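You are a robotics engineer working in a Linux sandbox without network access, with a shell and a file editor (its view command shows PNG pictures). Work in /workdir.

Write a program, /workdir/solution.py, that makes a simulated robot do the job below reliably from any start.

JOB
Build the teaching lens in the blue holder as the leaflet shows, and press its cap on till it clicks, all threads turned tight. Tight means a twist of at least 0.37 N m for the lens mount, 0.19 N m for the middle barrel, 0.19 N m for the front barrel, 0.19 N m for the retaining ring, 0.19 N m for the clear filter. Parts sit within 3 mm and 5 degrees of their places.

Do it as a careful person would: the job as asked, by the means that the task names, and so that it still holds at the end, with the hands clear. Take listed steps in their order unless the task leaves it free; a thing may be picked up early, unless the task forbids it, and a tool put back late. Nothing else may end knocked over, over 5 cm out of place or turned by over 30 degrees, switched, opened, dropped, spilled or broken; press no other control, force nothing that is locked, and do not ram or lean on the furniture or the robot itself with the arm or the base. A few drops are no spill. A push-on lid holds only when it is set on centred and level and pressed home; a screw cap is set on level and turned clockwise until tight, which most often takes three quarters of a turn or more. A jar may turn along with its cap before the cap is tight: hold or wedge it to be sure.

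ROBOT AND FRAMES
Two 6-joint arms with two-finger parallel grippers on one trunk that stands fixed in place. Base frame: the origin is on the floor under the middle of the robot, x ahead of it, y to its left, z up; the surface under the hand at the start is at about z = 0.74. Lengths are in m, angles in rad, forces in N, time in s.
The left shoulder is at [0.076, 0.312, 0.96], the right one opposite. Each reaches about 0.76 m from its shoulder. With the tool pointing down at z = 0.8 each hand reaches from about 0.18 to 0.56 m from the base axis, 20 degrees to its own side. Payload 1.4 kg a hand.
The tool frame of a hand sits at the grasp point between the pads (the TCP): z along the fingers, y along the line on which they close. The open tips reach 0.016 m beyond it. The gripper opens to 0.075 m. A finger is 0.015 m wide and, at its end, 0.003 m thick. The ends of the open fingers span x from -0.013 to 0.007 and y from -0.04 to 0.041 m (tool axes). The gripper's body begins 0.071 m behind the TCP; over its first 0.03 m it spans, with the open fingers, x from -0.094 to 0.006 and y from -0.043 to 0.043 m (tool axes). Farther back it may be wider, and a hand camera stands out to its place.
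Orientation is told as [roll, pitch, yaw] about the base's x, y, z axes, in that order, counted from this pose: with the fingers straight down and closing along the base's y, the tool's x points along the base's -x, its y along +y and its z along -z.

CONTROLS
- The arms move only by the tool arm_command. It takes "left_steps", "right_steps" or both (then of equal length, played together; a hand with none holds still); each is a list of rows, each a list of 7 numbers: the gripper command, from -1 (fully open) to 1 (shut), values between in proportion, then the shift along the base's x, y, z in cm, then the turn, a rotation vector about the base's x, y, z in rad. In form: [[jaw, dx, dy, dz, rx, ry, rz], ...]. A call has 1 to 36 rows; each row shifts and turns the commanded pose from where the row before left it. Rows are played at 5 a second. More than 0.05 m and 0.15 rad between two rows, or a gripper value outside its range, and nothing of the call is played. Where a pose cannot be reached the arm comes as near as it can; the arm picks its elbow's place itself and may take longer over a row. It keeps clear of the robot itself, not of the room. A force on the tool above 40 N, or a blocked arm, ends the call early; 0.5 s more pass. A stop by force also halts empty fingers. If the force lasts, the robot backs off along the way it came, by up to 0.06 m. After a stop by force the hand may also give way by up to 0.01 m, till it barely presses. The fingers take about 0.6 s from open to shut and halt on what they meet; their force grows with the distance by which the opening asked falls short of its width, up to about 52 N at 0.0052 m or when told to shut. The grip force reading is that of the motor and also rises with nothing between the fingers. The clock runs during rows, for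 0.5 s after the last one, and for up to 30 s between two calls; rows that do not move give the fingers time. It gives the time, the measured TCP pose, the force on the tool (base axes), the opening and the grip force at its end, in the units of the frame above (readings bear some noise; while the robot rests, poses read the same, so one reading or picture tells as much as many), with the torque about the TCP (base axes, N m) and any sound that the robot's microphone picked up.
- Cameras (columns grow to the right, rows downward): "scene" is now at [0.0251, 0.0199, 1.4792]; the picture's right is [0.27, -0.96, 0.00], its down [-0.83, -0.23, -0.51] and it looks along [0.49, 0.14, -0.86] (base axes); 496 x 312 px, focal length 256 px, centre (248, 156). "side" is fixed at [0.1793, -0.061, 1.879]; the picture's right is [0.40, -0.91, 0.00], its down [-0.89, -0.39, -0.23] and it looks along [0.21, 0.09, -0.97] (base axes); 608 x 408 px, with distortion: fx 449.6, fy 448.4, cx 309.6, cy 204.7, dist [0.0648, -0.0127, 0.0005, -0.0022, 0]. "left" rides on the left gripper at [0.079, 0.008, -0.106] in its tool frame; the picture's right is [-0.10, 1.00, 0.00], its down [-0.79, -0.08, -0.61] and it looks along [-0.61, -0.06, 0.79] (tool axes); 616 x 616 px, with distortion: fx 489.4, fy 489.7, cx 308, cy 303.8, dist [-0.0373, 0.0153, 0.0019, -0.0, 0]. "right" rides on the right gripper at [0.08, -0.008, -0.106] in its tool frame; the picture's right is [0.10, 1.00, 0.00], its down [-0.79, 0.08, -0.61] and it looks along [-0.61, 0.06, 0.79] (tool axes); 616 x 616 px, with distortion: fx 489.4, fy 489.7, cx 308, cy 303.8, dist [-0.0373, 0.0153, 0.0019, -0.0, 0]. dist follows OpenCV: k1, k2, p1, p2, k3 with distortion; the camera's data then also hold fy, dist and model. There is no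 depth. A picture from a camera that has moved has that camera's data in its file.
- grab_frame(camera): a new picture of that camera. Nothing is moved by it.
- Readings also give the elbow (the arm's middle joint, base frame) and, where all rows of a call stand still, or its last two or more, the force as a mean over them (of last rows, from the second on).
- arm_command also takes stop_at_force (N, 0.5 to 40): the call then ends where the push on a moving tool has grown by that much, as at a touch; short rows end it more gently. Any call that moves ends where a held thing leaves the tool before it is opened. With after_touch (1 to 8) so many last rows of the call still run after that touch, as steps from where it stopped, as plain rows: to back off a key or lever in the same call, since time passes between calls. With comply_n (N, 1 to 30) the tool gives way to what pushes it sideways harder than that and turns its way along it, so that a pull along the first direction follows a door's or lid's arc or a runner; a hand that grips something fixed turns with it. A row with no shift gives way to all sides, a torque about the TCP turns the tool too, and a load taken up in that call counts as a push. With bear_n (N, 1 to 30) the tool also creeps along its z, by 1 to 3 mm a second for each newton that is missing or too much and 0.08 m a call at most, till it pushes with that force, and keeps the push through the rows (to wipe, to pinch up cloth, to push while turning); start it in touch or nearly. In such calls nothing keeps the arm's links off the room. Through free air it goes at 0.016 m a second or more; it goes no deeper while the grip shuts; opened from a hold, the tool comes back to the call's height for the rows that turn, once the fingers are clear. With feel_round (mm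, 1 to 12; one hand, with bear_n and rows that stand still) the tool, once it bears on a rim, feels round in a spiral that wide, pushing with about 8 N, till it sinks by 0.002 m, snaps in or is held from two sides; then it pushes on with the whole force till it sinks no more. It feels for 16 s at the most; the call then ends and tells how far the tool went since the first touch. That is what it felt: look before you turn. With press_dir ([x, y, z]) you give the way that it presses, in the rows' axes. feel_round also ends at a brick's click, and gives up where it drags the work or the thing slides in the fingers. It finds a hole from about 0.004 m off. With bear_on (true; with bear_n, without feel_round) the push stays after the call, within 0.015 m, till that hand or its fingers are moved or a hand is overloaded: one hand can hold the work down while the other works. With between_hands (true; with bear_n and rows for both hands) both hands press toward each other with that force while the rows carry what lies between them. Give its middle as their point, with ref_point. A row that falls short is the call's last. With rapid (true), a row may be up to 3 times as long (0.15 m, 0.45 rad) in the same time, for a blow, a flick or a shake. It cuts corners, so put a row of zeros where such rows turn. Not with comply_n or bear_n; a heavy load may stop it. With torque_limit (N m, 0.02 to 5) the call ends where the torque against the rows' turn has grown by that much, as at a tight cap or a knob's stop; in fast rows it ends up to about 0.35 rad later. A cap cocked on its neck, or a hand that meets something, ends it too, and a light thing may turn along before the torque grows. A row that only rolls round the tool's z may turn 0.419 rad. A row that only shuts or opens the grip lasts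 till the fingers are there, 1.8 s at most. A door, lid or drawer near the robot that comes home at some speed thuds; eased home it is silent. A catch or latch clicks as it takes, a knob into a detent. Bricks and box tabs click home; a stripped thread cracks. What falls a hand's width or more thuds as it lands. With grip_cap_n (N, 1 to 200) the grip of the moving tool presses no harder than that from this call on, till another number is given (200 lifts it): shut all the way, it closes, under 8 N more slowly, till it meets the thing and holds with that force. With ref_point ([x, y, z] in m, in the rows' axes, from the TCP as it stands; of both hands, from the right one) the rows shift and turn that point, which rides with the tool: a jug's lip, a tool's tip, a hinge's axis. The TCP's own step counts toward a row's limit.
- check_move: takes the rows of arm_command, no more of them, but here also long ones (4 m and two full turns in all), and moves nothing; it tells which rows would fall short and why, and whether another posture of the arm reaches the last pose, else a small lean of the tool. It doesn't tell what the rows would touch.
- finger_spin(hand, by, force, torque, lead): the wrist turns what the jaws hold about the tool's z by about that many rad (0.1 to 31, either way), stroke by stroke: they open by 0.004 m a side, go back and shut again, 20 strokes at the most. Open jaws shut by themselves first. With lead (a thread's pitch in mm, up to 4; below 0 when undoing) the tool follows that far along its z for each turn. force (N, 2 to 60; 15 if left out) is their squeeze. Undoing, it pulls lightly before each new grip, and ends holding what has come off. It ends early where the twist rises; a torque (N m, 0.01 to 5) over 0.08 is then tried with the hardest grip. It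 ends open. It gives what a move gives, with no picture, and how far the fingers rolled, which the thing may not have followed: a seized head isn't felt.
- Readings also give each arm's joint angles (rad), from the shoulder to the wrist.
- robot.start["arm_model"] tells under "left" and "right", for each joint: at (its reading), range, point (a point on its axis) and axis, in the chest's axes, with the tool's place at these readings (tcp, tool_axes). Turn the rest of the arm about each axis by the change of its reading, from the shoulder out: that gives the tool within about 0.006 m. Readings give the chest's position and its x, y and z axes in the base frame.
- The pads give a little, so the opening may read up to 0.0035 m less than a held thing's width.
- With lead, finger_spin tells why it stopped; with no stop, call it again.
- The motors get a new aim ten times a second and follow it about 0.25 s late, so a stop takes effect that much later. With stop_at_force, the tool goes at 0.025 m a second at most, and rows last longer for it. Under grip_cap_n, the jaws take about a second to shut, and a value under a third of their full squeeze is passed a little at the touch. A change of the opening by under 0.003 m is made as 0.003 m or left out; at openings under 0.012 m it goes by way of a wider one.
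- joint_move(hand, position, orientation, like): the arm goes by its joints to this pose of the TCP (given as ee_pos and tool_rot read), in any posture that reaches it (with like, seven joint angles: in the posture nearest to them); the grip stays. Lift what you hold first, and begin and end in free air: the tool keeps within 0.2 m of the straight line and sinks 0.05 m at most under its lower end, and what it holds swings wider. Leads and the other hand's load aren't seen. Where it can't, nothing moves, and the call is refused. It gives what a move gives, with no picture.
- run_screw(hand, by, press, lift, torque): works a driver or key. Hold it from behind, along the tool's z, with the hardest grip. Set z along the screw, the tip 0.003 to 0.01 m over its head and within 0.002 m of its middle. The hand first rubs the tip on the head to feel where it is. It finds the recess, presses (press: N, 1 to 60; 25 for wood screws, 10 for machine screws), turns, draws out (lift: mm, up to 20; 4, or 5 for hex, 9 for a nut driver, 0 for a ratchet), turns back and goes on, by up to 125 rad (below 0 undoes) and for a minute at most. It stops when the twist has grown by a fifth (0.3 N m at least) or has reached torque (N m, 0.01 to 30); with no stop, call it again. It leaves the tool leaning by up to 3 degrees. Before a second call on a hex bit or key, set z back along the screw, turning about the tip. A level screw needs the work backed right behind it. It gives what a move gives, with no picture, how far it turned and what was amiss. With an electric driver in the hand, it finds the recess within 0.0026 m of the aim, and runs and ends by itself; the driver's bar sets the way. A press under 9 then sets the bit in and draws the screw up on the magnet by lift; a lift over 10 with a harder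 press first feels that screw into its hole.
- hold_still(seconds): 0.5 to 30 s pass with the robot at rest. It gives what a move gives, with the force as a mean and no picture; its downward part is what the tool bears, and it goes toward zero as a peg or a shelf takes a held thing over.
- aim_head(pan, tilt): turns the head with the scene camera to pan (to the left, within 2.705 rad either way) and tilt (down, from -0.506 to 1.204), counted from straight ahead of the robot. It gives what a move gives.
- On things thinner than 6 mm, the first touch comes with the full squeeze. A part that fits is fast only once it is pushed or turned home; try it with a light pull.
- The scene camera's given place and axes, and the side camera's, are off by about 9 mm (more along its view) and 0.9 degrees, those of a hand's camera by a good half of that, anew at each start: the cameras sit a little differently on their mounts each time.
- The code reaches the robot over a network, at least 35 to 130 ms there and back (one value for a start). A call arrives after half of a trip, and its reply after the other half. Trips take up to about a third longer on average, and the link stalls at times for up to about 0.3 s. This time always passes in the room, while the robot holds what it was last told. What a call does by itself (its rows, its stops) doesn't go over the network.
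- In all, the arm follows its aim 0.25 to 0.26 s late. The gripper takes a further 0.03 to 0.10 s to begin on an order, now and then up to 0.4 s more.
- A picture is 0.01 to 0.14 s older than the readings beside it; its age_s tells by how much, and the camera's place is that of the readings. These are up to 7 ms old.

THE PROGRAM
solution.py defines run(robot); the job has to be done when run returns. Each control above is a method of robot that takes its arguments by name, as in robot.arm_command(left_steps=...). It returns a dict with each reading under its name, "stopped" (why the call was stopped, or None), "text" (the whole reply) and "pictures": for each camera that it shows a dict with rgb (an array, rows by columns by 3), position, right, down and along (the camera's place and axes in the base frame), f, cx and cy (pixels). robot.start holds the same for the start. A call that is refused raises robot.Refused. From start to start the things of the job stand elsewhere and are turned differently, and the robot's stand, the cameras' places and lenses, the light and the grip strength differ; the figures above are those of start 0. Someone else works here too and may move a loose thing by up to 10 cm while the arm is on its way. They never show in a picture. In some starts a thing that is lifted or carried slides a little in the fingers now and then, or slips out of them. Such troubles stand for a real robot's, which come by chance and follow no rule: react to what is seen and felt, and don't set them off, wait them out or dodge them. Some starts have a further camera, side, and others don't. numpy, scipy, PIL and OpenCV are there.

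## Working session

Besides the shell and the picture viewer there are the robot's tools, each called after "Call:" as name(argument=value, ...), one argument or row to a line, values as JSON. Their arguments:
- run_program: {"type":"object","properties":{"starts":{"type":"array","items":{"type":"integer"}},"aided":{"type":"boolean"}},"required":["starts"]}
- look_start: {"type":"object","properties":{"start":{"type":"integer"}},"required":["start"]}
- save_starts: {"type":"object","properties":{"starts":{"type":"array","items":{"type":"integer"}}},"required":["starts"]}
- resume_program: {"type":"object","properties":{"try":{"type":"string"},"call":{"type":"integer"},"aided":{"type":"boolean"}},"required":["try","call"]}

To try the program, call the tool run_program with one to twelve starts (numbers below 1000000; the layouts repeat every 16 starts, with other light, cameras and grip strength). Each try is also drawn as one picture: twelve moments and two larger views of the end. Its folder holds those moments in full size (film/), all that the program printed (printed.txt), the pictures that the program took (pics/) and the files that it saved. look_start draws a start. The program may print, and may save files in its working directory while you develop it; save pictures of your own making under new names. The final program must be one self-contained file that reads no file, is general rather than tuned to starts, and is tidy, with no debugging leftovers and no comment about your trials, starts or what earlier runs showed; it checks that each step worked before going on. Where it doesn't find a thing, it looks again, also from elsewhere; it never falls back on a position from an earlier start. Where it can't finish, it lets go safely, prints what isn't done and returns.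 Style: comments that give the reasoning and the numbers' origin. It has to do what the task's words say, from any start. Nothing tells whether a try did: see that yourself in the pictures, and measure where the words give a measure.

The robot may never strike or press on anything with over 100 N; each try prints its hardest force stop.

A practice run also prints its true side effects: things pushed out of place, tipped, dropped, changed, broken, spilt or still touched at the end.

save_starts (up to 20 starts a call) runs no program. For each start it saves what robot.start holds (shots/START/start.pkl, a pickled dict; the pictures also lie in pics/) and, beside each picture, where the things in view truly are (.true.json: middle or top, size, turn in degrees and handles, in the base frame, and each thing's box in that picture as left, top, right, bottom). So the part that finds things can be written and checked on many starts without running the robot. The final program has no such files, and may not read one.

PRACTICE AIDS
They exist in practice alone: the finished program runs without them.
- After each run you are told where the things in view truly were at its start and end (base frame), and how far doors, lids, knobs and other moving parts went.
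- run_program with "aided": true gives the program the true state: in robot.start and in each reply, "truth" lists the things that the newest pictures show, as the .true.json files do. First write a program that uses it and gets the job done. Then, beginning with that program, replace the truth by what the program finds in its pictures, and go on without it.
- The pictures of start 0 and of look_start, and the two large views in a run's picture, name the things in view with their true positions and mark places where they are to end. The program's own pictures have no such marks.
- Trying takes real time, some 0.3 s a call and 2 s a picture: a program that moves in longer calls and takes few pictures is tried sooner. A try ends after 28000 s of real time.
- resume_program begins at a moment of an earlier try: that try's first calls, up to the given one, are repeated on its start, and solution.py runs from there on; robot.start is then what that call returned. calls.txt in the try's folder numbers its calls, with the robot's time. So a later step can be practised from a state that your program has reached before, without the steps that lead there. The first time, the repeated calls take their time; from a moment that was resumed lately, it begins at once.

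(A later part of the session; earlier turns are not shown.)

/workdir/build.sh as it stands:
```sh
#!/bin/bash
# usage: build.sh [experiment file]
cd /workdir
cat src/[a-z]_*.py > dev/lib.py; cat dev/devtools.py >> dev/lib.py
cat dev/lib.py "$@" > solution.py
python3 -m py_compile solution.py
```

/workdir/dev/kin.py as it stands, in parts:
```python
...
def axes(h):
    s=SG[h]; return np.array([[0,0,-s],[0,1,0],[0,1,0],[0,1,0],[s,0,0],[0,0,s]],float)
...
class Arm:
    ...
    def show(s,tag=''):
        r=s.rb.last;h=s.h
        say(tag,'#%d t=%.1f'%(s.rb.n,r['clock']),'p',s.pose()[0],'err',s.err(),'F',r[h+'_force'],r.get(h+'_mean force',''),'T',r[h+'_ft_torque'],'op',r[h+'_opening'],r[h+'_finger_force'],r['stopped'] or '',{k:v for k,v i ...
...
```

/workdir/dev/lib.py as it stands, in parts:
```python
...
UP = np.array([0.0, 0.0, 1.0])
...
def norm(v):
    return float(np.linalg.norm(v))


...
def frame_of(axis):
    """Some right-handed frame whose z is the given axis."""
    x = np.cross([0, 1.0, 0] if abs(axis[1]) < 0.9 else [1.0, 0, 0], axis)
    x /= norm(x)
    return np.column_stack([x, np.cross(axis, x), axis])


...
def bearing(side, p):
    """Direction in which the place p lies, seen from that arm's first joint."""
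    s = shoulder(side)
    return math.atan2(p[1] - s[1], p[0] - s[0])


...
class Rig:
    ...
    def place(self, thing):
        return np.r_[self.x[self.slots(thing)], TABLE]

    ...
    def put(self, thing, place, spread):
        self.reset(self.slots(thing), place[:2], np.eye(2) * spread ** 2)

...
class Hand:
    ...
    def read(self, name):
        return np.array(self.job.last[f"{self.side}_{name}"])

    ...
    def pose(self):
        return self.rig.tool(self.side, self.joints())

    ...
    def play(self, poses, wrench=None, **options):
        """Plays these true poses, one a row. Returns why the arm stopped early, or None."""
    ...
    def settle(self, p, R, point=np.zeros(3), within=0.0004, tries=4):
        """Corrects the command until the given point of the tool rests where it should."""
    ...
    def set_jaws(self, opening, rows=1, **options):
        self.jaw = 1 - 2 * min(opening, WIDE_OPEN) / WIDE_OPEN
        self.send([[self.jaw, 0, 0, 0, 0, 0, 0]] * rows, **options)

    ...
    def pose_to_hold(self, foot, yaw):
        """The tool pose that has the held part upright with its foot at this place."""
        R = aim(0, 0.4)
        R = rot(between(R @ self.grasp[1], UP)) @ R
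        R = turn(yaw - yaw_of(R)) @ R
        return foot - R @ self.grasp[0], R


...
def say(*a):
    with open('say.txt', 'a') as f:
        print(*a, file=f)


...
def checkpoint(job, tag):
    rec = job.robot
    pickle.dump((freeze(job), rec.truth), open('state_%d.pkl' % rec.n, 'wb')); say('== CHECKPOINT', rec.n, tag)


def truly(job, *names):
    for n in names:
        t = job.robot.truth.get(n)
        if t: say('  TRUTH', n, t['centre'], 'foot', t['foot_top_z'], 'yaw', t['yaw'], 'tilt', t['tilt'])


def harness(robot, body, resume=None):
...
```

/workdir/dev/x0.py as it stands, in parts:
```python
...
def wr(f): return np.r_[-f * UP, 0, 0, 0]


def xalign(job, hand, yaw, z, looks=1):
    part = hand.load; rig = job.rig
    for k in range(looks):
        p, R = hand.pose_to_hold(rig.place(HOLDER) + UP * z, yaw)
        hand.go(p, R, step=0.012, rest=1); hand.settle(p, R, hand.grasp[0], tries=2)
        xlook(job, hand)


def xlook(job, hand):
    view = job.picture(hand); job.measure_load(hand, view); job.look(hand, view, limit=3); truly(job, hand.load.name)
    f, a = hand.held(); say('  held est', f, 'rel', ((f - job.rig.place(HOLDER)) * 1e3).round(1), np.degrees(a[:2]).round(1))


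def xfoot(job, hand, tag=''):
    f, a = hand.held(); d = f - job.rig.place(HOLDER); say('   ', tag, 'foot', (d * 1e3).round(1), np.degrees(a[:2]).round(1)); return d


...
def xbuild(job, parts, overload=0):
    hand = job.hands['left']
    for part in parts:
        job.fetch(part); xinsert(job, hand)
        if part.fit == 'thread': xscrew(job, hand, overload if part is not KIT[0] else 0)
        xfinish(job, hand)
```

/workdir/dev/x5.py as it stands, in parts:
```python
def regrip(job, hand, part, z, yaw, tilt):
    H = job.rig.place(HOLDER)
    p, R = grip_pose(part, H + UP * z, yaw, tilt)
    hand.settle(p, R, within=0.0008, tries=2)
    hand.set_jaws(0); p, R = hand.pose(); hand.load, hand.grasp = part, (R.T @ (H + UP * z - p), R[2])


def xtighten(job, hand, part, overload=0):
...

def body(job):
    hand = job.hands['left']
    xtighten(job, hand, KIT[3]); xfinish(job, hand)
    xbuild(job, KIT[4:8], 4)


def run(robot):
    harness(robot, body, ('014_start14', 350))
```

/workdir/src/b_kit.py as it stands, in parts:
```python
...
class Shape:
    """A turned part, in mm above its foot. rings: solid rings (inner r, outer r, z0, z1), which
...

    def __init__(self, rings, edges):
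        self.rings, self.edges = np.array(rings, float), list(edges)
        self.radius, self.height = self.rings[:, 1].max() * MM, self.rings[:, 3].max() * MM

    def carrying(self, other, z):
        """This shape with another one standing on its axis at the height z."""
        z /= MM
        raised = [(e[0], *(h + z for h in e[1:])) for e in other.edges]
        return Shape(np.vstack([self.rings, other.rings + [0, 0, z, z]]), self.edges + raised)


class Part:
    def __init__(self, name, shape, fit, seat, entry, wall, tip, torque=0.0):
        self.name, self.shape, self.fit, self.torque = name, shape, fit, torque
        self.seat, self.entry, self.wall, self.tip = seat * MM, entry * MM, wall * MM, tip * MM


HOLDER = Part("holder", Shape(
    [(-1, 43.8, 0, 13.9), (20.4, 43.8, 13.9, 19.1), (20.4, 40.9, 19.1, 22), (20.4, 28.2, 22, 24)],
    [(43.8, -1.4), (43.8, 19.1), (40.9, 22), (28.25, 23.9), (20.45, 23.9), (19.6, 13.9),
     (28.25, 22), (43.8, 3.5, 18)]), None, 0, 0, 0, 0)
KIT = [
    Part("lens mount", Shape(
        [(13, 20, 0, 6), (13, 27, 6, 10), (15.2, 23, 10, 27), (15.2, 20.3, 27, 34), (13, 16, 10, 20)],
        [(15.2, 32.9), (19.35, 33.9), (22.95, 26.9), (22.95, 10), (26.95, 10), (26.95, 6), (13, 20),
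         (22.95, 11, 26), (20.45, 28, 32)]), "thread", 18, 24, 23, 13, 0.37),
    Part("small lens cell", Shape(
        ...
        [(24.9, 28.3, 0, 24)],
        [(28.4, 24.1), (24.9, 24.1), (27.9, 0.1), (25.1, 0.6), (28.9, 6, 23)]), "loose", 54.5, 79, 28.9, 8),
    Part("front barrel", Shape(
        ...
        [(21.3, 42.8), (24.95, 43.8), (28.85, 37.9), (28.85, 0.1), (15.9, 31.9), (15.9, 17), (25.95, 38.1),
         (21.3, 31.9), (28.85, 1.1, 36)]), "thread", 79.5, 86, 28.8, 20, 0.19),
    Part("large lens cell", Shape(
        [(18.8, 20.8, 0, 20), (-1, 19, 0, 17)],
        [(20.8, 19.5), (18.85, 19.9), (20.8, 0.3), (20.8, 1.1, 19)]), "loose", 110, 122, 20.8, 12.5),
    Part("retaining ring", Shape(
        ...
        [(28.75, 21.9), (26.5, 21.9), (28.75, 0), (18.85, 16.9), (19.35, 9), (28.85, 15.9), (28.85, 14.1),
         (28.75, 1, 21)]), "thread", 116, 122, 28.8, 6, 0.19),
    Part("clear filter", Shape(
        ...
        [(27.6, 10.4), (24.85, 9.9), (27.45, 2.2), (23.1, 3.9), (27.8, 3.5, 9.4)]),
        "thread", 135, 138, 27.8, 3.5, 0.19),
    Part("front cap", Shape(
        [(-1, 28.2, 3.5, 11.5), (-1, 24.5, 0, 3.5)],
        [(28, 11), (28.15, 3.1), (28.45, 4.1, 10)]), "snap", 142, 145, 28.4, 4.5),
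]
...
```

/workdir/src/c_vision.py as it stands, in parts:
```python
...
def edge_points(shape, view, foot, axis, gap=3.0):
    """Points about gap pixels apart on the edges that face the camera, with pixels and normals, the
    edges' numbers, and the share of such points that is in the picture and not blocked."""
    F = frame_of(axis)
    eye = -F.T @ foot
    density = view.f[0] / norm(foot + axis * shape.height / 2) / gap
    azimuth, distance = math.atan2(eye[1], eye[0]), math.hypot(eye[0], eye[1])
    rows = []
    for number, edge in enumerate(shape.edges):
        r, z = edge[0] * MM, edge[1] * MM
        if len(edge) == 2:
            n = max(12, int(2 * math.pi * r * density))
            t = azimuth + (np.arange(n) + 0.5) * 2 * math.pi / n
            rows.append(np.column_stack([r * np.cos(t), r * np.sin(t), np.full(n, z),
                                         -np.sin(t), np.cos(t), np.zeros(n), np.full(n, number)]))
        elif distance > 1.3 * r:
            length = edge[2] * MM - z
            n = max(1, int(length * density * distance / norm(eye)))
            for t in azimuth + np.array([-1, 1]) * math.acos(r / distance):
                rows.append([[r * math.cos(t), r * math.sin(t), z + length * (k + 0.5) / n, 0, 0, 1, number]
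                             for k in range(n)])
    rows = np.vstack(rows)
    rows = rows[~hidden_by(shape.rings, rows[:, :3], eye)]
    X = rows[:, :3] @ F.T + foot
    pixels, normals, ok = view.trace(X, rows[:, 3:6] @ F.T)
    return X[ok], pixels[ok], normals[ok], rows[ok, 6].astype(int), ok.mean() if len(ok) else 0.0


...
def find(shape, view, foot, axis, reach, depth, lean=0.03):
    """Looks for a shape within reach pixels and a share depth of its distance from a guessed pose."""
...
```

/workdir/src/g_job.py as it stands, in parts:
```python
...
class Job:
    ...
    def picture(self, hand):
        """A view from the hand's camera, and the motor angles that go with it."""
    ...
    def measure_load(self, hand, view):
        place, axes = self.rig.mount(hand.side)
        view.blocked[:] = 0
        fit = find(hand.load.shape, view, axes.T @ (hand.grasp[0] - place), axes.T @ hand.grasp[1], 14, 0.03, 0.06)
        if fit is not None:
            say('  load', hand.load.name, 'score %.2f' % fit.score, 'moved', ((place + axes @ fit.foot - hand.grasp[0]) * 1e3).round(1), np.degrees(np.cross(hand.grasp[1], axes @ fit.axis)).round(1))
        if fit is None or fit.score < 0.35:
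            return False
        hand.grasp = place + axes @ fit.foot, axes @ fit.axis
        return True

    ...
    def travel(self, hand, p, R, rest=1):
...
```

```bash
cd /workdir; sed -i 's/"thread", 79.5, 86, 28.8, 20, 0.19/"thread", 80, 86, 28.8, 20, 0.19/; s/"loose", 110, 122, 20.8, 12.5/"loose", 112, 124, 20.8, 12.5/; s/"thread", 116, 122, 28.8, 6, 0.19/"thread", 118, 125, 28.8, 6, 0.19/; s/"thread", 135, 138, 27.8, 3.5, 0.19/"thread", 137, 141, 27.8, 4.5, 0.19/; s/"snap", 142, 145, 28.4, 4.5/"snap", 144, 148, 28.4, 4.5/' src/b_kit.py
python3 - <<'EOF'
import re
s=open('/workdir/src/g_job.py').read()
s=s.replace("        hand.set_jaws(0)\n        p, R = hand.pose()\n        hand.load, hand.grasp = part, (R.T @ (rig.place(part) - p), R[2])","        hand.set_jaws(0, grip_cap_n=part.squeeze)\n        p, R = hand.pose()\n        hand.load, hand.grasp = part, (R.T @ (rig.place(part) - p), R[2])")
open('/workdir/src/g_job.py','w').write(s)
s=open('/workdir/src/b_kit.py').read()
s=s.replace("torque=0.0):\n        self.name, self.shape, self.fit, self.torque = name, shape, fit, torque","torque=0.0, squeeze=200):\n        self.name, self.shape, self.fit, self.torque, self.squeeze = name, shape, fit, torque, squeeze")
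s=s.replace('"loose", 54.5, 79, 28.9, 8)','"loose", 54.5, 80, 28.9, 8, squeeze=3)')
open('/workdir/src/b_kit.py','w').write(s)
s=open('/workdir/dev/x5.py').read()
s=s[:s.index('def body')]
s+='''
def xsink(job, hand, yaw, goal, free):
    H = job.rig.place(HOLDER); last = 1
    for k in range(16):
        d = xfoot(job, hand, 'sink')
        if free and d[2] < goal + 0.008: return
        if d[2] > last - 0.0004 and k > 2 and (norm(d[:2]) < 0.0007 or d[2] < hand.load.entry - 0.0025 or k > 8): break
        last = d[2]
        hand.bias[:2] -= 0.7 * d[:2] * (k > 0)
        hand.play([hand.pose_to_hold(H + UP * (d[2] - 0.002), yaw)] * 3, wrench=wr(min(1 + k, 2 if free else 3)))


def xinsert(job, hand):
    part = hand.load; rig = job.rig; H = rig.place(HOLDER); yaw = bearing('left', H) + (0.6 if part.fit == 'thread' else 0)
    z = max(job.stack.height, 0.044) + 0.014
    job.travel(hand, *hand.pose_to_hold(H + UP * z, yaw)); xlook(job, hand)
    xalign(job, hand, yaw, job.stack.height + 0.005)
    checkpoint(job, 'hover ' + part.name)
    if part.entry < job.stack.height - 0.003:
        xsink(job, hand, yaw, part.entry + 0.004, True); xalign(job, hand, yaw, part.entry + 0.004)
    H = rig.place(HOLDER); z = part.entry + 0.003
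    p, R = hand.pose_to_hold(H + UP * z, yaw); hand.settle(p, R, hand.grasp[0], tries=3)
    xsink(job, hand, yaw, 0, False)
    xlook(job, hand); checkpoint(job, 'in ' + part.name)
    if part.fit == 'snap':
        p, R = hand.pose()
        for f in range(4, 34, 3):
            hand.play([(p, R)] * 3, wrench=wr(f)); xfoot(job, hand, 'press %d' % f)
            if f % 2 == 0: job.picture(hand); truly(job, part.name)
    return yaw

'''
open('/workdir/dev/x5.py','w').write(s)
open('/workdir/dev/x6.py','w').write('''
def body(job):
    xbuild(job, KIT[6:], 3)


def run(robot):
    harness(robot, body, ('015_start14', 443))
''')
EOF
cat > show.sh <<'EOF'
#!/bin/bash
# show.sh [run]
d=${1:-$(ls /workdir/runs | tail -1)}
sed 's/ picture left//; s/ picture right/r/' /workdir/runs/$d/say.txt | grep -v "^  seen [a-gi-z]" | awk '/^(#|==|[A-Za-z])/{printf "\n%s",$0;next}{printf " |%s",$0}' | sed 's/  */ /g' | sed 's/ T \[[^]]* \(-\?[0-9.]*\)\]/ Tz \1/; s/t=[0-9]* //; s/{.stops so far.: [0-9]*}//; s/ rows / /' | cut -c1-${W:-330}
EOF
./build.sh dev/x0.py dev/x5.py dev/x6.py
```

```text
(no output)
```

Call:
resume_program(
  try="015_start14",
  call=443,
  aided=true,
)

```text
start 14: the program ran to its end; ended at 1220 s after 456 calls; force stops 1, the hardest at 40 N; side effects: tl big on the floor; picture: runs/016_start14/film.png
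truly, at the start (base frame, m): small lens cell middle [0.424, 0.2, 0.752], turned 112.0 degrees; aperture ring middle [0.415, 0.34, 0.749], turned -3.0 degrees; iris unit middle [0.363, 0.527, 0.749], turned 15.0 degrees; flat lens cell middle [0.479, -0.199, 0.747], turned 12.0 degrees; focus ring middle [0.578, 0.036, 0.752], turned 171.0 degrees; large lens cell middle [0.519, 0.261, 0.75], turned 164.0 degrees; lens mount middle [0.349, 0.241, 0.757], turned 1.0 degrees; middle barrel middle [0.357, -0.194, 0.76], turned -3.0 degrees; front barrel middle [0.424, -0.085, 0.762], turned -38.0 degrees; retaining ring middle [0.568, -0.128, 0.751], turned -76.0 degrees; clear filter middle [0.396, 0.114, 0.745], turned -73.0 degrees; front cap middle [0.593, 0.158, 0.746], turned -164.0 degrees
truly, at the end (base frame, m): small lens cell middle [0.52, 0.14, 0.79], turned 109.0 degrees; aperture ring middle [0.52, 0.141, 0.777], turned -35.0 degrees; iris unit middle [0.52, 0.14, 0.825], turned -109.0 degrees; flat lens cell middle [0.474, 0.084, 0.768], turned -40.0 degrees; focus ring middle [0.52, 0.14, 0.807], turned -146.0 degrees; large lens cell middle [0.296, -0.273, 0.021], turned 17.0 degrees; middle barrel middle [0.52, 0.14, 0.806], turned 71.0 degrees; front barrel middle [0.463, 0.086, 0.768], turned -107.0 degrees; retaining ring middle [0.661, 0.09, 0.751], turned 55.0 degrees; clear filter middle [0.524, 0.139, 0.837], turned 163.0 degrees; front cap middle [0.597, 0.169, 0.746], turned -164.0 degrees; leaflet middle [0.805, 0.112, 0.873], turned -90.0 degrees
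Traceback (most recent call last):
  File "solution.py", line 1174, in harness
    body(job)
    ~~~~^^^^^
  File "solution.py", line 1369, in body
    xbuild(job, KIT[6:], 3)
    ~~~~~~^^^^^^^^^^^^^^^^^
  File "solution.py", line 1290, in xbuild
    job.fetch(part); xinsert(job, hand)
    ~~~~~~~~~^^^^^^
  File "solution.py", line 1087, in fetch
    raise Trouble(f"no way to take the {part.name}")
<run_path>.Trouble: no way to take the front cap
```

```bash
cd /workdir; W=300 ./show.sh | head -64
```

```text
fetch focus ring [0.5783 0.0357 0.74 ] (np.float64(0.10000000000000019), np.float64(-0.4715680677517008), np.float64(0.47))
#444 l 12 p [0.5761 0.0315 0.8137] yaw -0.46 F [-1.9, 1.4, 0.7] Tz 0.03 op 0.0703 0.1 
#445
#446 l 2 p [0.5744 0.0374 0.8155] yaw -0.46 F [1.6, -0.9, -0.6] Tz 0.02 op 0.0703 0.1 
#447 l 5 p [0.574 0.0374 0.7706] yaw -0.46 F [-2.8, 1.1, 0.8] Tz -0.03 op 0.0703 0.0 
#448
#449 l 2 p [0.5738 0.0374 0.7671] yaw -0.46 F [-0.4, -0.4, 0.3] Tz 0.02 op 0.0703 0.0 
#450 l 2 p [0.5751 0.0379 0.7652] yaw -0.47 F [1.7, -0.8, 0.8] Tz 0.05 op 0.0703 0.0 
#451 l 2 p [0.5748 0.0381 0.7641] yaw -0.47 F [-0.3, 0.3, 0.5] Tz 0.0 op 0.0703 0.1 | settled [-0.6312 -0.0204 -0.6157]
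#452 l 1 p [0.5749 0.0383 0.7607] yaw -0.47 F [-0.3, 0.04, 0.24] Tz 0.04 op 0.0525 3.6 {'grip_cap_n': 3} 
#453 l 5 p [0.5701 0.0404 0.8147] yaw -0.47 F [-0.6, -0.2, -0.5] Tz 0.03 op 0.0523 2.5 
#454 | load focus ring score 0.50 moved [-2.5 -0.5 3.4] [-0.9 -0.9 0.5]
#455 l 11 p [0.5122 0.1476 0.8811] yaw -0.32 F [0.1, -0.1, -0.2] Tz 0.02 op 0.0523 2.9 
#456 | load focus ring score 0.49 moved [-2.6 0. 3.1] [-0.3 -0.9 0.1] | seen holder score 0.66 share 0.65 miss [-0.6 0.1 -0.3] [-0.2 -0.1 -0.2] | TRUTH focus ring [0.518, 0.147, 0.873] foot [0.86, 0.887] yaw 180.0 tilt 1 | held est [0.5226 0.1421 0.8572] rel [ 2.8 2. 117.2] [-0.8 -0.1]
#457 l 2 p [0.5094 0.1485 0.8749] yaw -0.32 F [-1.3, 1.1, -1.2] Tz 0.0 op 0.0523 2.6 
#458 l 2 p [0.5102 0.1457 0.8747] yaw -0.33 F [-1.5, 0.6, -0.8] Tz -0.02 op 0.0523 2.7 
#459 | load focus ring score 0.59 moved [-4.5 0.7 5.1] [ 0.1 -1. -0. ] | seen holder score 0.65 share 0.70 miss [-1. -0.1 0.2] [-0.3 -0.1 -0.1] | TRUTH focus ring [0.516, 0.146, 0.866] foot [0.853, 0.88] yaw 179.0 tilt 2 | held est [0.5261 0.1393 0.8475] rel [ 6.3 -0.8 107.5] [-1. 0.5]
== CHECKPOINT 459 hover focus ring | sink foot [ 6.3 -0.8 107.5] [-1. 0.5]
#460 l 3 p [0.5008 0.1489 0.8676] yaw -0.33 F [0.44, 0.14, -0.58] Tz -0.02 op 0.0523 2.7 | sink foot [-4.2 1.4 99.5] [ 0.9 -0.1]
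#461 l 3 p [0.5021 0.1485 0.8651] yaw -0.33 F [-1.0, 0.74, 1.86] Tz -0.01 op 0.0523 2.2 | sink foot [-2.6 1.1 98.1] [ 0.7 -0. ]
#462 l 3 p [0.5028 0.1463 0.8573] yaw -0.33 F [-1.47, 0.44, -0.33] Tz -0.03 op 0.0489 4.2 | sink foot [-2. -1. 89.9] [ 1.2 -0.2]
#463 l 2 p [0.5056 0.1453 0.8526] yaw -0.33 F [-0.1, -0.4, 2.6] Tz 0.0 op 0.0489 4.4 
#464 l 2 p [0.505 0.1454 0.8522] yaw -0.33 F [0.9, -0.5, 1.5] Tz 0.01 op 0.0489 4.6 
#465 l 2 p [0.5058 0.1462 0.8523] yaw -0.33 F [0.0, -0.7, 1.5] Tz -0.01 op 0.0489 4.5 
#466 | load focus ring score 0.41 moved [-1. 0.8 1.9] [ 0.7 0.9 -0.3] | seen holder score 0.64 share 0.66 miss [ 1. 0. -0.5] [ 0.5 -0. 0. ] | TRUTH focus ring [0.512, 0.143, 0.842] foot [0.814, 0.871] yaw 173.0 tilt 31 | held est [0.5229 0.1383 0.8235] rel [ 3.1 -1.8 83.5] [1. 0.7]
#467 l 2 p [0.5038 0.1464 0.8514] yaw -0.34 F [2.2, -0.9, -0.4] Tz 0.02 op 0.0561 9.7 
#468 l 2 p [0.5034 0.1464 0.8524] yaw -0.34 F [-0.3, -1.0, -0.5] Tz 0.02 op 0.0567 7.1 
#469 l 2 p [0.5032 0.1455 0.8528] yaw -0.33 F [0.4, 0.1, 0.4] Tz -0.01 op 0.0567 6.7 | sink foot [ 1.2 -0.9 84.2] [-0.4 -0.1]
#470 l 3 p [0.5034 0.1458 0.8522] yaw -0.33 F [-0.42, 0.27, 1.56] Tz -0.02 op 0.0567 7.1 | sink foot [ 1.2 -0.5 83.9] [-0.2 -0.1]
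#471 l 3 p [0.5026 0.1451 0.8506] yaw -0.34 F [0.73, 0.04, 1.68] Tz 0.02 op 0.0569 4.5 | sink foot [ 0.7 -1.4 82.2] [-0.4 -0.1]
#472 l 3 p [0.5026 0.1462 0.85 ] yaw -0.34 F [0.06, -0.28, 3.45] Tz -0.01 op 0.0569 5.0 | sink foot [ 0.9 -0.4 81.6] [-0.6 0. ]
#473 l 3 p [0.5027 0.1471 0.8496] yaw -0.33 F [1.51, -0.93, 4.4] Tz 0.0 op 0.0569 4.7 | sink foot [ 1. -0.2 81.6] [-0.6 0. ]
#474 l 3 p [0.5027 0.1471 0.8496] yaw -0.33 F [0.91, -0.67, 4.68] Tz -0.01 op 0.0569 4.2 | sink foot [ 0.9 -0.1 81.6] [-0.6 0. ]
#475 l 3 p [0.5027 0.1471 0.8496] yaw -0.33 F [0.75, -0.77, 4.28] Tz 0.0 op 0.0569 4.4 | sink foot [ 0.9 -0.1 81.6] [-0.6 0. ]
#476 l 3 p [0.5028 0.1461 0.8503] yaw -0.34 F [1.07, -0.98, 4.25] Tz 0.03 op 0.0569 4.4 | sink foot [ 0.9 -0.2 81.7] [-0.7 0.1]
#477 l 3 p [0.5028 0.1461 0.8503] yaw -0.34 F [1.08, -0.57, 3.9] Tz -0.02 op 0.0569 5.0 | sink foot [ 0.9 -0.2 81.7] [-0.7 0.1]
#478 l 3 p [0.5026 0.1462 0.85 ] yaw -0.34 F [2.0, -0.98, 4.14] Tz 0.01 op 0.0569 4.7 | sink foot [ 0.8 -0.4 81.7] [-1. 0.2]
#479 | load focus ring score 0.43 moved [-3.8 1.3 0.5] [-0.8 -0.5 0.4] | seen holder score 0.64 share 0.67 miss [ 0.5 -1. -0.9] [ 0.6 -0. -0. ] | TRUTH focus ring [0.51, 0.144, 0.841] foot [0.811, 0.87] yaw 174.0 tilt 36 | held est [0.5251 0.139 0.8234] rel [ 5.3 -1.1 83.4] [-1.9 -0.4]
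== CHECKPOINT 479 in focus ring
#480 l 2 p [0.5038 0.1459 0.851 ] yaw -0.33 F [3.7, -1.0, 0.6] Tz -0.04 op 0.0569 4.5 
#481 l 1 p [0.5032 0.1461 0.85 ] yaw -0.33 F [1.09, -0.53, 0.41] Tz -0.01 op 0.071 0.0 
#482 l 4 p [0.5022 0.1472 0.8773] yaw -0.33 F [-1.1, -0.2, 0.1] Tz 0.0 op 0.071 0.1 
#483 | TRUTH focus ring [0.51, 0.144, 0.841] foot [0.811, 0.871] yaw 174.0 tilt 36
SEAT focus ring 0.08899999999999997 | seen holder score 0.56 share 0.89 miss [0.5 0.8 0.4] [ 0.3 -0. -0. ]
== CHECKPOINT 483 built focus ring
fetch front barrel [ 0.4246 -0.0851 0.74 ] (np.float64(1.7763568394002506e-16), np.float64(-0.8128067785138067), np.float64(0.42))
#484 l 16 p [ 0.4303 -0.0923 0.8202] yaw -0.80 F [-0.5, 0.1, 0.0] Tz -0.01 op 0.071 0.0 
#485
#486 l 2 p [ 0.4222 -0.0781 0.8319] yaw -0.80 F [1.4, -2.1, -0.2] Tz 0.01 op 0.071 0.0 
#487 l 6 p [ 0.4218 -0.0817 0.7835] yaw -0.80 F [1.2, -0.5, 0.1] Tz -0.02 op 0.071 0.0 
#488
#489 l 2 p [ 0.4227 -0.0816 0.7785] yaw -0.80 F [-0.2, 0.6, -0.5] Tz -0.01 op 0.071 0.1 
#490 l 2 p [ 0.4223 -0.0818 0.7773] yaw -0.81 F [0.8, -0.8, 0.9] Tz 0.02 op 0.071 0.0 | settled [-0.4398 -0.0747 -0.7842]
#491 l 1 p [ 0.421 -0.0815 0.7766] yaw -0.81 F [-0.25, 0.47, 0.48] Tz -0.02 op 0.0571 54.9 {'grip_cap_n': 200} 
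#492 l 4 p [ 0.4189 -0.0772 0.8264] yaw -0.80 F [-4.4, 3.8, -1.6] Tz 0.0 op 0.0571 55.2 
#493 | load front barrel score 0.70 moved [0.9 0.2 0.4] [-0.1 -0.1 0.1]
#494 l 17 p [0.5124 0.1403 0.9023] yaw 0.27 F [-0.3, -0.2, -0.6] Tz 0.0 op 0.0571 55.4 
#495 | load front barrel score 0.72 moved [ 0.1 -0.1 -0.1] [ 0.1 0.1 -0. ] | seen holder score 0.57 share 0.43 miss [0.7 0.7 0.7] [ 0.4 -0. -0. ] | TRUTH front barrel [0.517, 0.141, 0.888] foot [0.865, 0.91] yaw 24.0 tilt 1 | held est [0.5153 0.1405 0.8645] rel [ -4.6 0.4 124.5] [0.8 0. ]
#496 l 2 p [0.5136 0.1403 0.8963] yaw 0.27 F [-1.9, -0.5, 1.1] Tz -0.01 op 0.0571 55.5 
#497 l 2 p [0.5132 0.1391 0.8963] yaw 0.27 F [-0.8, 0.2, 0.3] Tz 0.03 op 0.0571 55.3 
#498 l 2 p [0.5139 0.1397 0.8959] yaw 0.26 F [-2.3, 0.7, 3.1] Tz 0.01 op 0.0571 55.2 
#499 | load front barrel score 0.74 moved [ 0. 0. -0.1] [-0. -0. 0.] | seen holder score 0.61 share 0.39 miss [0.5 0.2 0.4] [ 0.3 -0. -0. ] | TRUTH front barrel [0.518, 0.141, 0.882] foot [0.86, 0.904] yaw 23.0 tilt 0 | held est [0.5175 0.1408 0.8586] rel [ -2.3 0.7 118.6] [ 0.3 -0.2]
== CHECKPOINT 499 hover front barrel | sink foot [ -2.3 0.7 118.6] [ 0.3 -0.2]
```

```bash
cd /workdir; python3 - <<'EOF'
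s=open('/workdir/src/b_kit.py').read()
s=s.replace('''    def __init__(self, rings, edges):
        self.rings, self.edges = np.array(rings, float), list(edges)
''','''    def __init__(self, rings, edges, warp=np.eye(3)):
        self.rings, self.edges, self.warp = np.array(rings, float), list(edges), warp
''')
s=s.replace('''        return Shape(np.vstack([self.rings, other.rings + [0, 0, z, z]]), self.edges + raised)
''','''        return Shape(np.vstack([self.rings, other.rings + [0, 0, z, z]]), self.edges + raised)

    def squashed(self, direction, scale):
        """This shape made narrower along a direction (in the frame in which it is looked for)."""
        return Shape(self.rings, self.edges, np.eye(3) - (1 - scale) * np.outer(direction, direction))
''')
s=s.replace("torque=0.0, squeeze=200):\n        self.name, self.shape, self.fit, self.torque, self.squeeze = name, shape, fit, torque, squeeze","torque=0.0, soft=False):\n        self.name, self.shape, self.fit, self.torque, self.soft = name, shape, fit, torque, soft")
s=s.replace('squeeze=3)','soft=True)').replace('"loose", 54.5, 80','"loose", 55, 80')
open('/workdir/src/b_kit.py','w').write(s)
s=open('/workdir/src/c_vision.py').read()
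s=s.replace('''    F = frame_of(axis)
    eye = -F.T @ foot
''','''    F = shape.warp @ frame_of(axis)
    eye = -np.linalg.solve(F, foot)
''')
open('/workdir/src/c_vision.py','w').write(s)
s=open('/workdir/src/g_job.py').read()
s=s.replace("hand.set_jaws(0, grip_cap_n=part.squeeze)","hand.set_jaws(2 * part.wall - 0.0025 if part.soft else 0)")
s=s.replace('''        fit = find(hand.load.shape, view,''','''        shape = hand.load.shape
        if hand.load.soft:
            shape = shape.squashed(axes[1], min(1.0, hand.read("opening") / (2 * hand.load.wall)))
        fit = find(shape, view,''')
open('/workdir/src/g_job.py','w').write(s)
s=open('/workdir/dev/x6.py').read().replace("KIT[6:]","KIT[6:7]")
open('/workdir/dev/x6.py','w').write(s)
EOF
./build.sh dev/x0.py dev/x5.py dev/x6.py
```

```text
(no output)
```

Call:
resume_program(
  try="015_start14",
  call=443,
  aided=true,
)

```text
start 14: the program ran to its end; ended at 582 s after 45 calls; force stops 0; side effects: none; picture: runs/017_start14/film.png
truly, at the start (base frame, m): small lens cell middle [0.424, 0.2, 0.752], turned 112.0 degrees; aperture ring middle [0.415, 0.34, 0.749], turned -3.0 degrees; iris unit middle [0.363, 0.527, 0.749], turned 15.0 degrees; flat lens cell middle [0.479, -0.199, 0.747], turned 12.0 degrees; focus ring middle [0.578, 0.036, 0.752], turned 171.0 degrees; large lens cell middle [0.519, 0.261, 0.75], turned 164.0 degrees; lens mount middle [0.349, 0.241, 0.757], turned 1.0 degrees; middle barrel middle [0.357, -0.194, 0.76], turned -3.0 degrees; front barrel middle [0.424, -0.085, 0.762], turned -38.0 degrees; retaining ring middle [0.568, -0.128, 0.751], turned -76.0 degrees; clear filter middle [0.396, 0.114, 0.745], turned -73.0 degrees; front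 cap middle [0.593, 0.158, 0.746], turned -164.0 degrees
truly, at the end (base frame, m): aperture ring middle [0.52, 0.14, 0.777], turned -29.0 degrees; iris unit middle [0.52, 0.141, 0.825], turned -40.0 degrees; flat lens cell middle [0.52, 0.141, 0.839], turned 76.0 degrees; focus ring middle [0.52, 0.14, 0.807], turned 179.0 degrees; large lens cell middle [0.519, 0.261, 0.75], turned 164.0 degrees; lens mount middle [0.52, 0.14, 0.775], turned -34.0 degrees; middle barrel middle [0.52, 0.14, 0.806], turned 71.0 degrees; front barrel middle [0.424, -0.085, 0.762], turned -38.0 degrees; retaining ring middle [0.568, -0.128, 0.751], turned -76.0 degrees; clear filter middle [0.396, 0.114, 0.745], turned -73.0 degrees; front cap middle [0.593, 0.158, 0.746], turned -164.0 degrees; leaflet middle [0.805, 0.112, 0.873], turned -90.0 degrees
```

```bash
cd /workdir; W=300 ./show.sh | head -64
```

```text
fetch focus ring [0.5783 0.0357 0.74 ] (np.float64(0.10000000000000019), np.float64(-0.4715680677517008), np.float64(0.47))
#444 l 12 p [0.575 0.0328 0.8111] yaw -0.46 F [-2.5, 0.7, 0.6] Tz -0.03 op 0.0703 0.0 
#445
#446 l 2 p [0.5743 0.0374 0.8153] yaw -0.46 F [0.3, -0.6, -0.2] Tz 0.01 op 0.0703 0.0 
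#447 l 5 p [0.5739 0.0367 0.771 ] yaw -0.46 F [0.6, 0.4, -0.4] Tz 0.02 op 0.0703 0.1 
#448
#449 l 2 p [0.5747 0.0375 0.7684] yaw -0.46 F [0.7, 0.2, 0.2] Tz -0.02 op 0.0703 0.0 
#450 l 2 p [0.5742 0.0381 0.7634] yaw -0.47 F [0.2, 0.1, -0.7] Tz -0.02 op 0.0703 0.1 | settled [ 0.2297 -0.2798 0.8098]
#451 l 1 p [0.5745 0.038 0.7631] yaw -0.47 F [1.14, -0.42, 0.28] Tz -0.01 op 0.0554 0.9 
#452 l 4 p [0.5706 0.0373 0.8132] yaw -0.46 F [1.0, 1.1, -0.1] Tz 0.03 op 0.0556 1.0 
#453 | load focus ring score 0.70 moved [ 0.7 -0.2 0.1] [ 0.3 -0. -0.1]
#454 l 11 p [0.5159 0.1418 0.8834] yaw -0.33 F [-2.1, 1.3, -1.1] Tz 0.01 op 0.0554 0.9 
#455 | load focus ring score 0.73 moved [ 0.2 0.1 -0.3] [-0.1 0.2 0. ] | seen holder score 0.69 share 0.56 miss [ 0.8 -0.4 -0.4] [-0.1 -0. -0.1] | TRUTH focus ring [0.521, 0.14, 0.873] foot [0.861, 0.886] yaw 179.0 tilt 0 | held est [0.5193 0.1399 0.8603] rel [ -0.5 -0.2 120.3] [ 0.3 -0.1]
#456 l 2 p [0.5158 0.141 0.8754] yaw -0.33 F [-0.7, 0.3, 0.9] Tz 0.0 op 0.0554 1.1 
#457 l 2 p [0.5161 0.1418 0.8727] yaw -0.33 F [0.0, 0.2, -0.6] Tz 0.0 op 0.0556 0.7 
#458 l 2 p [0.5171 0.1411 0.8744] yaw -0.33 F [-0.7, 0.2, -1.1] Tz 0.02 op 0.0556 0.9 
#459 | load focus ring score 0.70 moved [-0.3 -0.1 0.4] [ 0. -0.2 -0. ] | seen holder score 0.66 share 0.56 miss [-0.2 0.3 -0.7] [-0.1 -0. -0. ] | TRUTH focus ring [0.522, 0.141, 0.863] foot [0.851, 0.875] yaw 179.0 tilt 0 | held est [0.5209 0.1402 0.85 ] rel [ 1.1 0.1 110. ] [-0.3 0.2]
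== CHECKPOINT 459 hover focus ring | sink foot [ 1.1 0.1 110. ] [-0.3 0.2]
#460 l 3 p [0.5138 0.1419 0.8695] yaw -0.34 F [-0.46, 0.4, -0.04] Tz -0.03 op 0.0556 0.8 | sink foot [ -2. 0.7 106.4] [ 0.3 -0.1]
#461 l 3 p [0.5112 0.1431 0.8624] yaw -0.34 F [-0.74, 0.29, 0.41] Tz -0.01 op 0.0556 0.9 | sink foot [-5.5 2.1 98.5] [ 1.5 -0.5]
#462 l 3 p [0.5138 0.1421 0.8529] yaw -0.34 F [-2.03, 0.87, -0.29] Tz 0.0 op 0.0571 11.1 | sink foot [-2.9 0.9 89. ] [ 1.7 -0.6]
#463 l 2 p [0.5213 0.14 0.8501] yaw -0.34 F [0.5, 0.8, 1.4] Tz -0.01 op 0.0571 11.0 
#464 l 2 p [0.5206 0.14 0.85 ] yaw -0.34 F [0.5, -0.1, 1.1] Tz 0.0 op 0.0571 10.6 
#465 l 2 p [0.5198 0.14 0.8498] yaw -0.34 F [1.2, -1.0, 1.2] Tz -0.02 op 0.0571 11.4 
#466 | load focus ring score 0.70 moved [ 0.5 0. -0.7] [-0.2 0.3 0.1] | seen holder score 0.64 share 0.55 miss [-0.7 0.1 -0.1] [ 0.5 -0. -0. ] | TRUTH focus ring [0.526, 0.14, 0.839] foot [0.826, 0.851] yaw 178.0 tilt 1 | held est [0.5234 0.1396 0.8263] rel [ 3.6 -0.5 86.3] [-0.6 0. ]
#467 l 2 p [0.5205 0.1408 0.8497] yaw -0.33 F [1.0, -0.6, 2.3] Tz -0.03 op 0.0571 11.0 
#468 l 2 p [0.5194 0.1407 0.849 ] yaw -0.33 F [0.3, 0.6, 2.2] Tz 0.0 op 0.0571 11.3 
#469 l 2 p [0.5194 0.1403 0.8491] yaw -0.34 F [1.7, 0.6, 3.9] Tz 0.03 op 0.0571 11.0 | sink foot [ 3.4 -0.7 86.1] [-0.9 0.3]
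#470 l 3 p [0.5195 0.1408 0.8491] yaw -0.33 F [1.67, -0.34, 3.0] Tz 0.02 op 0.0571 11.0 | sink foot [ 3.3 -0.3 86. ] [-0.8 0.3]
#471 l 3 p [0.5191 0.1403 0.8493] yaw -0.33 F [2.66, -1.03, 5.04] Tz 0.01 op 0.0571 11.5 | sink foot [ 2.9 -0.8 85.9] [-1.1 0.4]
#472 l 3 p [0.5192 0.1406 0.8495] yaw -0.33 F [1.91, -0.7, 5.04] Tz -0.02 op 0.0571 11.5 | sink foot [ 2.5 -0.9 85.8] [-1.4 0.7]
#473 l 3 p [0.5188 0.1407 0.8492] yaw -0.33 F [2.62, -0.75, 5.03] Tz -0.03 op 0.0571 11.3 | sink foot [ 2.6 -0.4 85.8] [-1.7 0.7]
#474 l 3 p [0.5181 0.141 0.8489] yaw -0.33 F [2.42, -0.81, 5.27] Tz 0.01 op 0.0571 11.2 | sink foot [ 2.3 -0.6 85.9] [-1.9 0.8]
#475 l 3 p [0.5175 0.1407 0.849 ] yaw -0.33 F [3.09, -0.65, 4.39] Tz -0.03 op 0.0571 11.1 | sink foot [ 2.1 -0.9 86. ] [-2.1 0.8]
#476 l 3 p [0.5178 0.1406 0.8493] yaw -0.33 F [3.59, -1.05, 4.35] Tz 0.01 op 0.0571 11.0 | sink foot [ 1.7 -1.1 86.1] [-2.4 1. ]
#477 l 3 p [0.511 0.1435 0.8457] yaw -0.33 F [2.19, -0.63, 2.32] Tz 0.02 op 0.0573 10.8 | sink foot [-5.7 1.9 82.2] [-1.1 0.5]
#478 l 3 p [0.5112 0.1422 0.8401] yaw -0.33 F [-0.15, 0.22, 2.48] Tz 0.04 op 0.0573 11.6 | sink foot [-5.1 1. 77.1] [-0.7 0.6]
#479 l 3 p [0.5127 0.1422 0.8399] yaw -0.33 F [-1.79, 0.76, 5.01] Tz 0.0 op 0.0573 11.7 | sink foot [-4.3 1. 76.2] [-0.2 0.4]
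#480 l 3 p [0.5133 0.142 0.8303] yaw -0.33 F [0.82, -0.37, 1.24] Tz 0.02 op 0.0573 11.4 | sink foot [-3.3 1.1 67.2] [0.6 0.2]
#481 l 3 p [0.5144 0.1418 0.8182] yaw -0.33 F [0.05, -0.26, 2.25] Tz -0.01 op 0.0573 11.4 | sink foot [-2.8 0.9 54.9] [1.1 0. ]
#482 l 3 p [0.5143 0.1418 0.8173] yaw -0.33 F [-1.52, 0.33, 6.95] Tz 0.01 op 0.0573 11.1 | sink foot [-2.5 0.5 54.1] [1.1 0. ]
#483 l 3 p [0.5148 0.1426 0.8171] yaw -0.33 F [-3.84, 0.61, 6.87] Tz 0.02 op 0.0573 11.7 | sink foot [-2.2 1.2 53.7] [ 1.3 -0.1]
#484 | load focus ring score 0.59 moved [0. 0. 0.1] [-0.2 0. 0.1] | seen holder score 0.63 share 0.69 miss [ 0.9 -1.4 0.4] [-0.1 -0.1 -0.2] | TRUTH focus ring [0.52, 0.14, 0.807] foot [0.795, 0.82] yaw 179.0 tilt 0 | held est [0.5177 0.1402 0.7947] rel [-2.1 0.1 54.7] [ 1.3 -0.3]
== CHECKPOINT 484 in focus ring
#485 l 2 p [0.5153 0.1406 0.8192] yaw -0.33 F [-2.5, 0.1, 2.0] Tz -0.01 op 0.0573 11.4 
#486 l 1 p [0.5125 0.1427 0.817 ] yaw -0.32 F [-0.2, 0.08, 0.38] Tz 0.01 op 0.0714 0.0 
#487 l 6 p [0.5134 0.1437 0.8756] yaw -0.32 F [-2.6, 0.4, -1.2] Tz 0.05 op 0.0714 0.1 
#488 | TRUTH focus ring [0.52, 0.14, 0.807] foot [0.795, 0.82] yaw 179.0 tilt 0
SEAT focus ring 0.05500000000000005 | seen holder score 0.68 share 0.78 miss [0. 0.6 0.3] [-0.2 -0.1 -0.1]
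== CHECKPOINT 488 built focus ring
```

```bash
cd /workdir; python3 - <<'EOF'
s=open('/workdir/dev/x5.py').read()
s=s[:s.index('def xsink')]
s+='''
def xsink(job, hand, yaw):
    H = job.rig.place(HOLDER); last = 1; stalls = 0
    for k in range(40):
        d = xfoot(job, hand, 'sink')
        stalls = stalls + 1 if d[2] > last - 0.0007 else 0
        if stalls == 4: break
        last = min(last, d[2])
        if stalls == 0 and k: hand.bias[:2] -= 0.6 * d[:2] * (d[2] > hand.load.entry - 0.002)
        hand.bias[2] = 0
        hand.play([hand.pose_to_hold(H + UP * (d[2] - (0.002 if stalls else 0.004)), yaw)] * 2, wrench=wr(stalls and 1 + 0.7 * stalls))


def xinsert(job, hand):
    part = hand.load; rig = job.rig; H = rig.place(HOLDER); yaw = bearing('left', H) + (0.6 if part.fit == 'thread' else 0)
    z = max(job.stack.height, 0.044) + 0.014
    job.travel(hand, *hand.pose_to_hold(H + UP * z, yaw)); xlook(job, hand)
    xalign(job, hand, yaw, job.stack.height + 0.007)
    checkpoint(job, 'hover ' + part.name)
    xsink(job, hand, yaw)
    xlook(job, hand); checkpoint(job, 'in ' + part.name)
    if part.fit == 'snap':
        p, R = hand.pose()
        for f in range(4, 34, 3):
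            hand.play([(p, R)] * 3, wrench=wr(f)); xfoot(job, hand, 'press %d' % f)
            if f % 2 == 0: job.picture(hand); truly(job, part.name)
    return yaw

'''
open('/workdir/dev/x5.py','w').write(s)
open('/workdir/dev/x6.py','w').write('''
def body(job):
    job.rig.put(KIT[-1], np.array([0.593, 0.158]), 0.002)
    xbuild(job, KIT[7:11], 3)


def run(robot):
    harness(robot, body, ('017_start14', 488))
''')
EOF
sed -i 's/"loose", 55, 80/"loose", 55, 81/' src/b_kit.py
./build.sh dev/x0.py dev/x5.py dev/x6.py
```

```text
(no output)
```

Call:
resume_program(
  try="017_start14",
  call=488,
  aided=true,
)

```text
start 14: the program ran to its end; ended at 1063 s after 308 calls; force stops 0; side effects: none; picture: runs/018_start14/film.png
truly, at the start (base frame, m): small lens cell middle [0.424, 0.2, 0.752], turned 112.0 degrees; aperture ring middle [0.415, 0.34, 0.749], turned -3.0 degrees; iris unit middle [0.363, 0.527, 0.749], turned 15.0 degrees; flat lens cell middle [0.479, -0.199, 0.747], turned 12.0 degrees; focus ring middle [0.578, 0.036, 0.752], turned 171.0 degrees; large lens cell middle [0.519, 0.261, 0.75], turned 164.0 degrees; lens mount middle [0.349, 0.241, 0.757], turned 1.0 degrees; middle barrel middle [0.357, -0.194, 0.76], turned -3.0 degrees; front barrel middle [0.424, -0.085, 0.762], turned -38.0 degrees; retaining ring middle [0.568, -0.128, 0.751], turned -76.0 degrees; clear filter middle [0.396, 0.114, 0.745], turned -73.0 degrees; front cap middle [0.593, 0.158, 0.746], turned -164.0 degrees
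truly, at the end (base frame, m): aperture ring middle [0.52, 0.14, 0.777], turned -29.0 degrees; focus ring middle [0.52, 0.14, 0.807], turned 179.0 degrees; large lens cell middle [0.52, 0.14, 0.862], turned 147.0 degrees; middle barrel middle [0.52, 0.14, 0.806], turned 71.0 degrees; front barrel middle [0.52, 0.14, 0.842], turned -75.0 degrees; retaining ring middle [0.52, 0.14, 0.869], turned -47.0 degrees; clear filter middle [0.52, 0.14, 0.883], turned -29.0 degrees; front cap middle [0.593, 0.158, 0.746], turned -164.0 degrees; leaflet middle [0.805, 0.112, 0.873], turned -90.0 degrees
```

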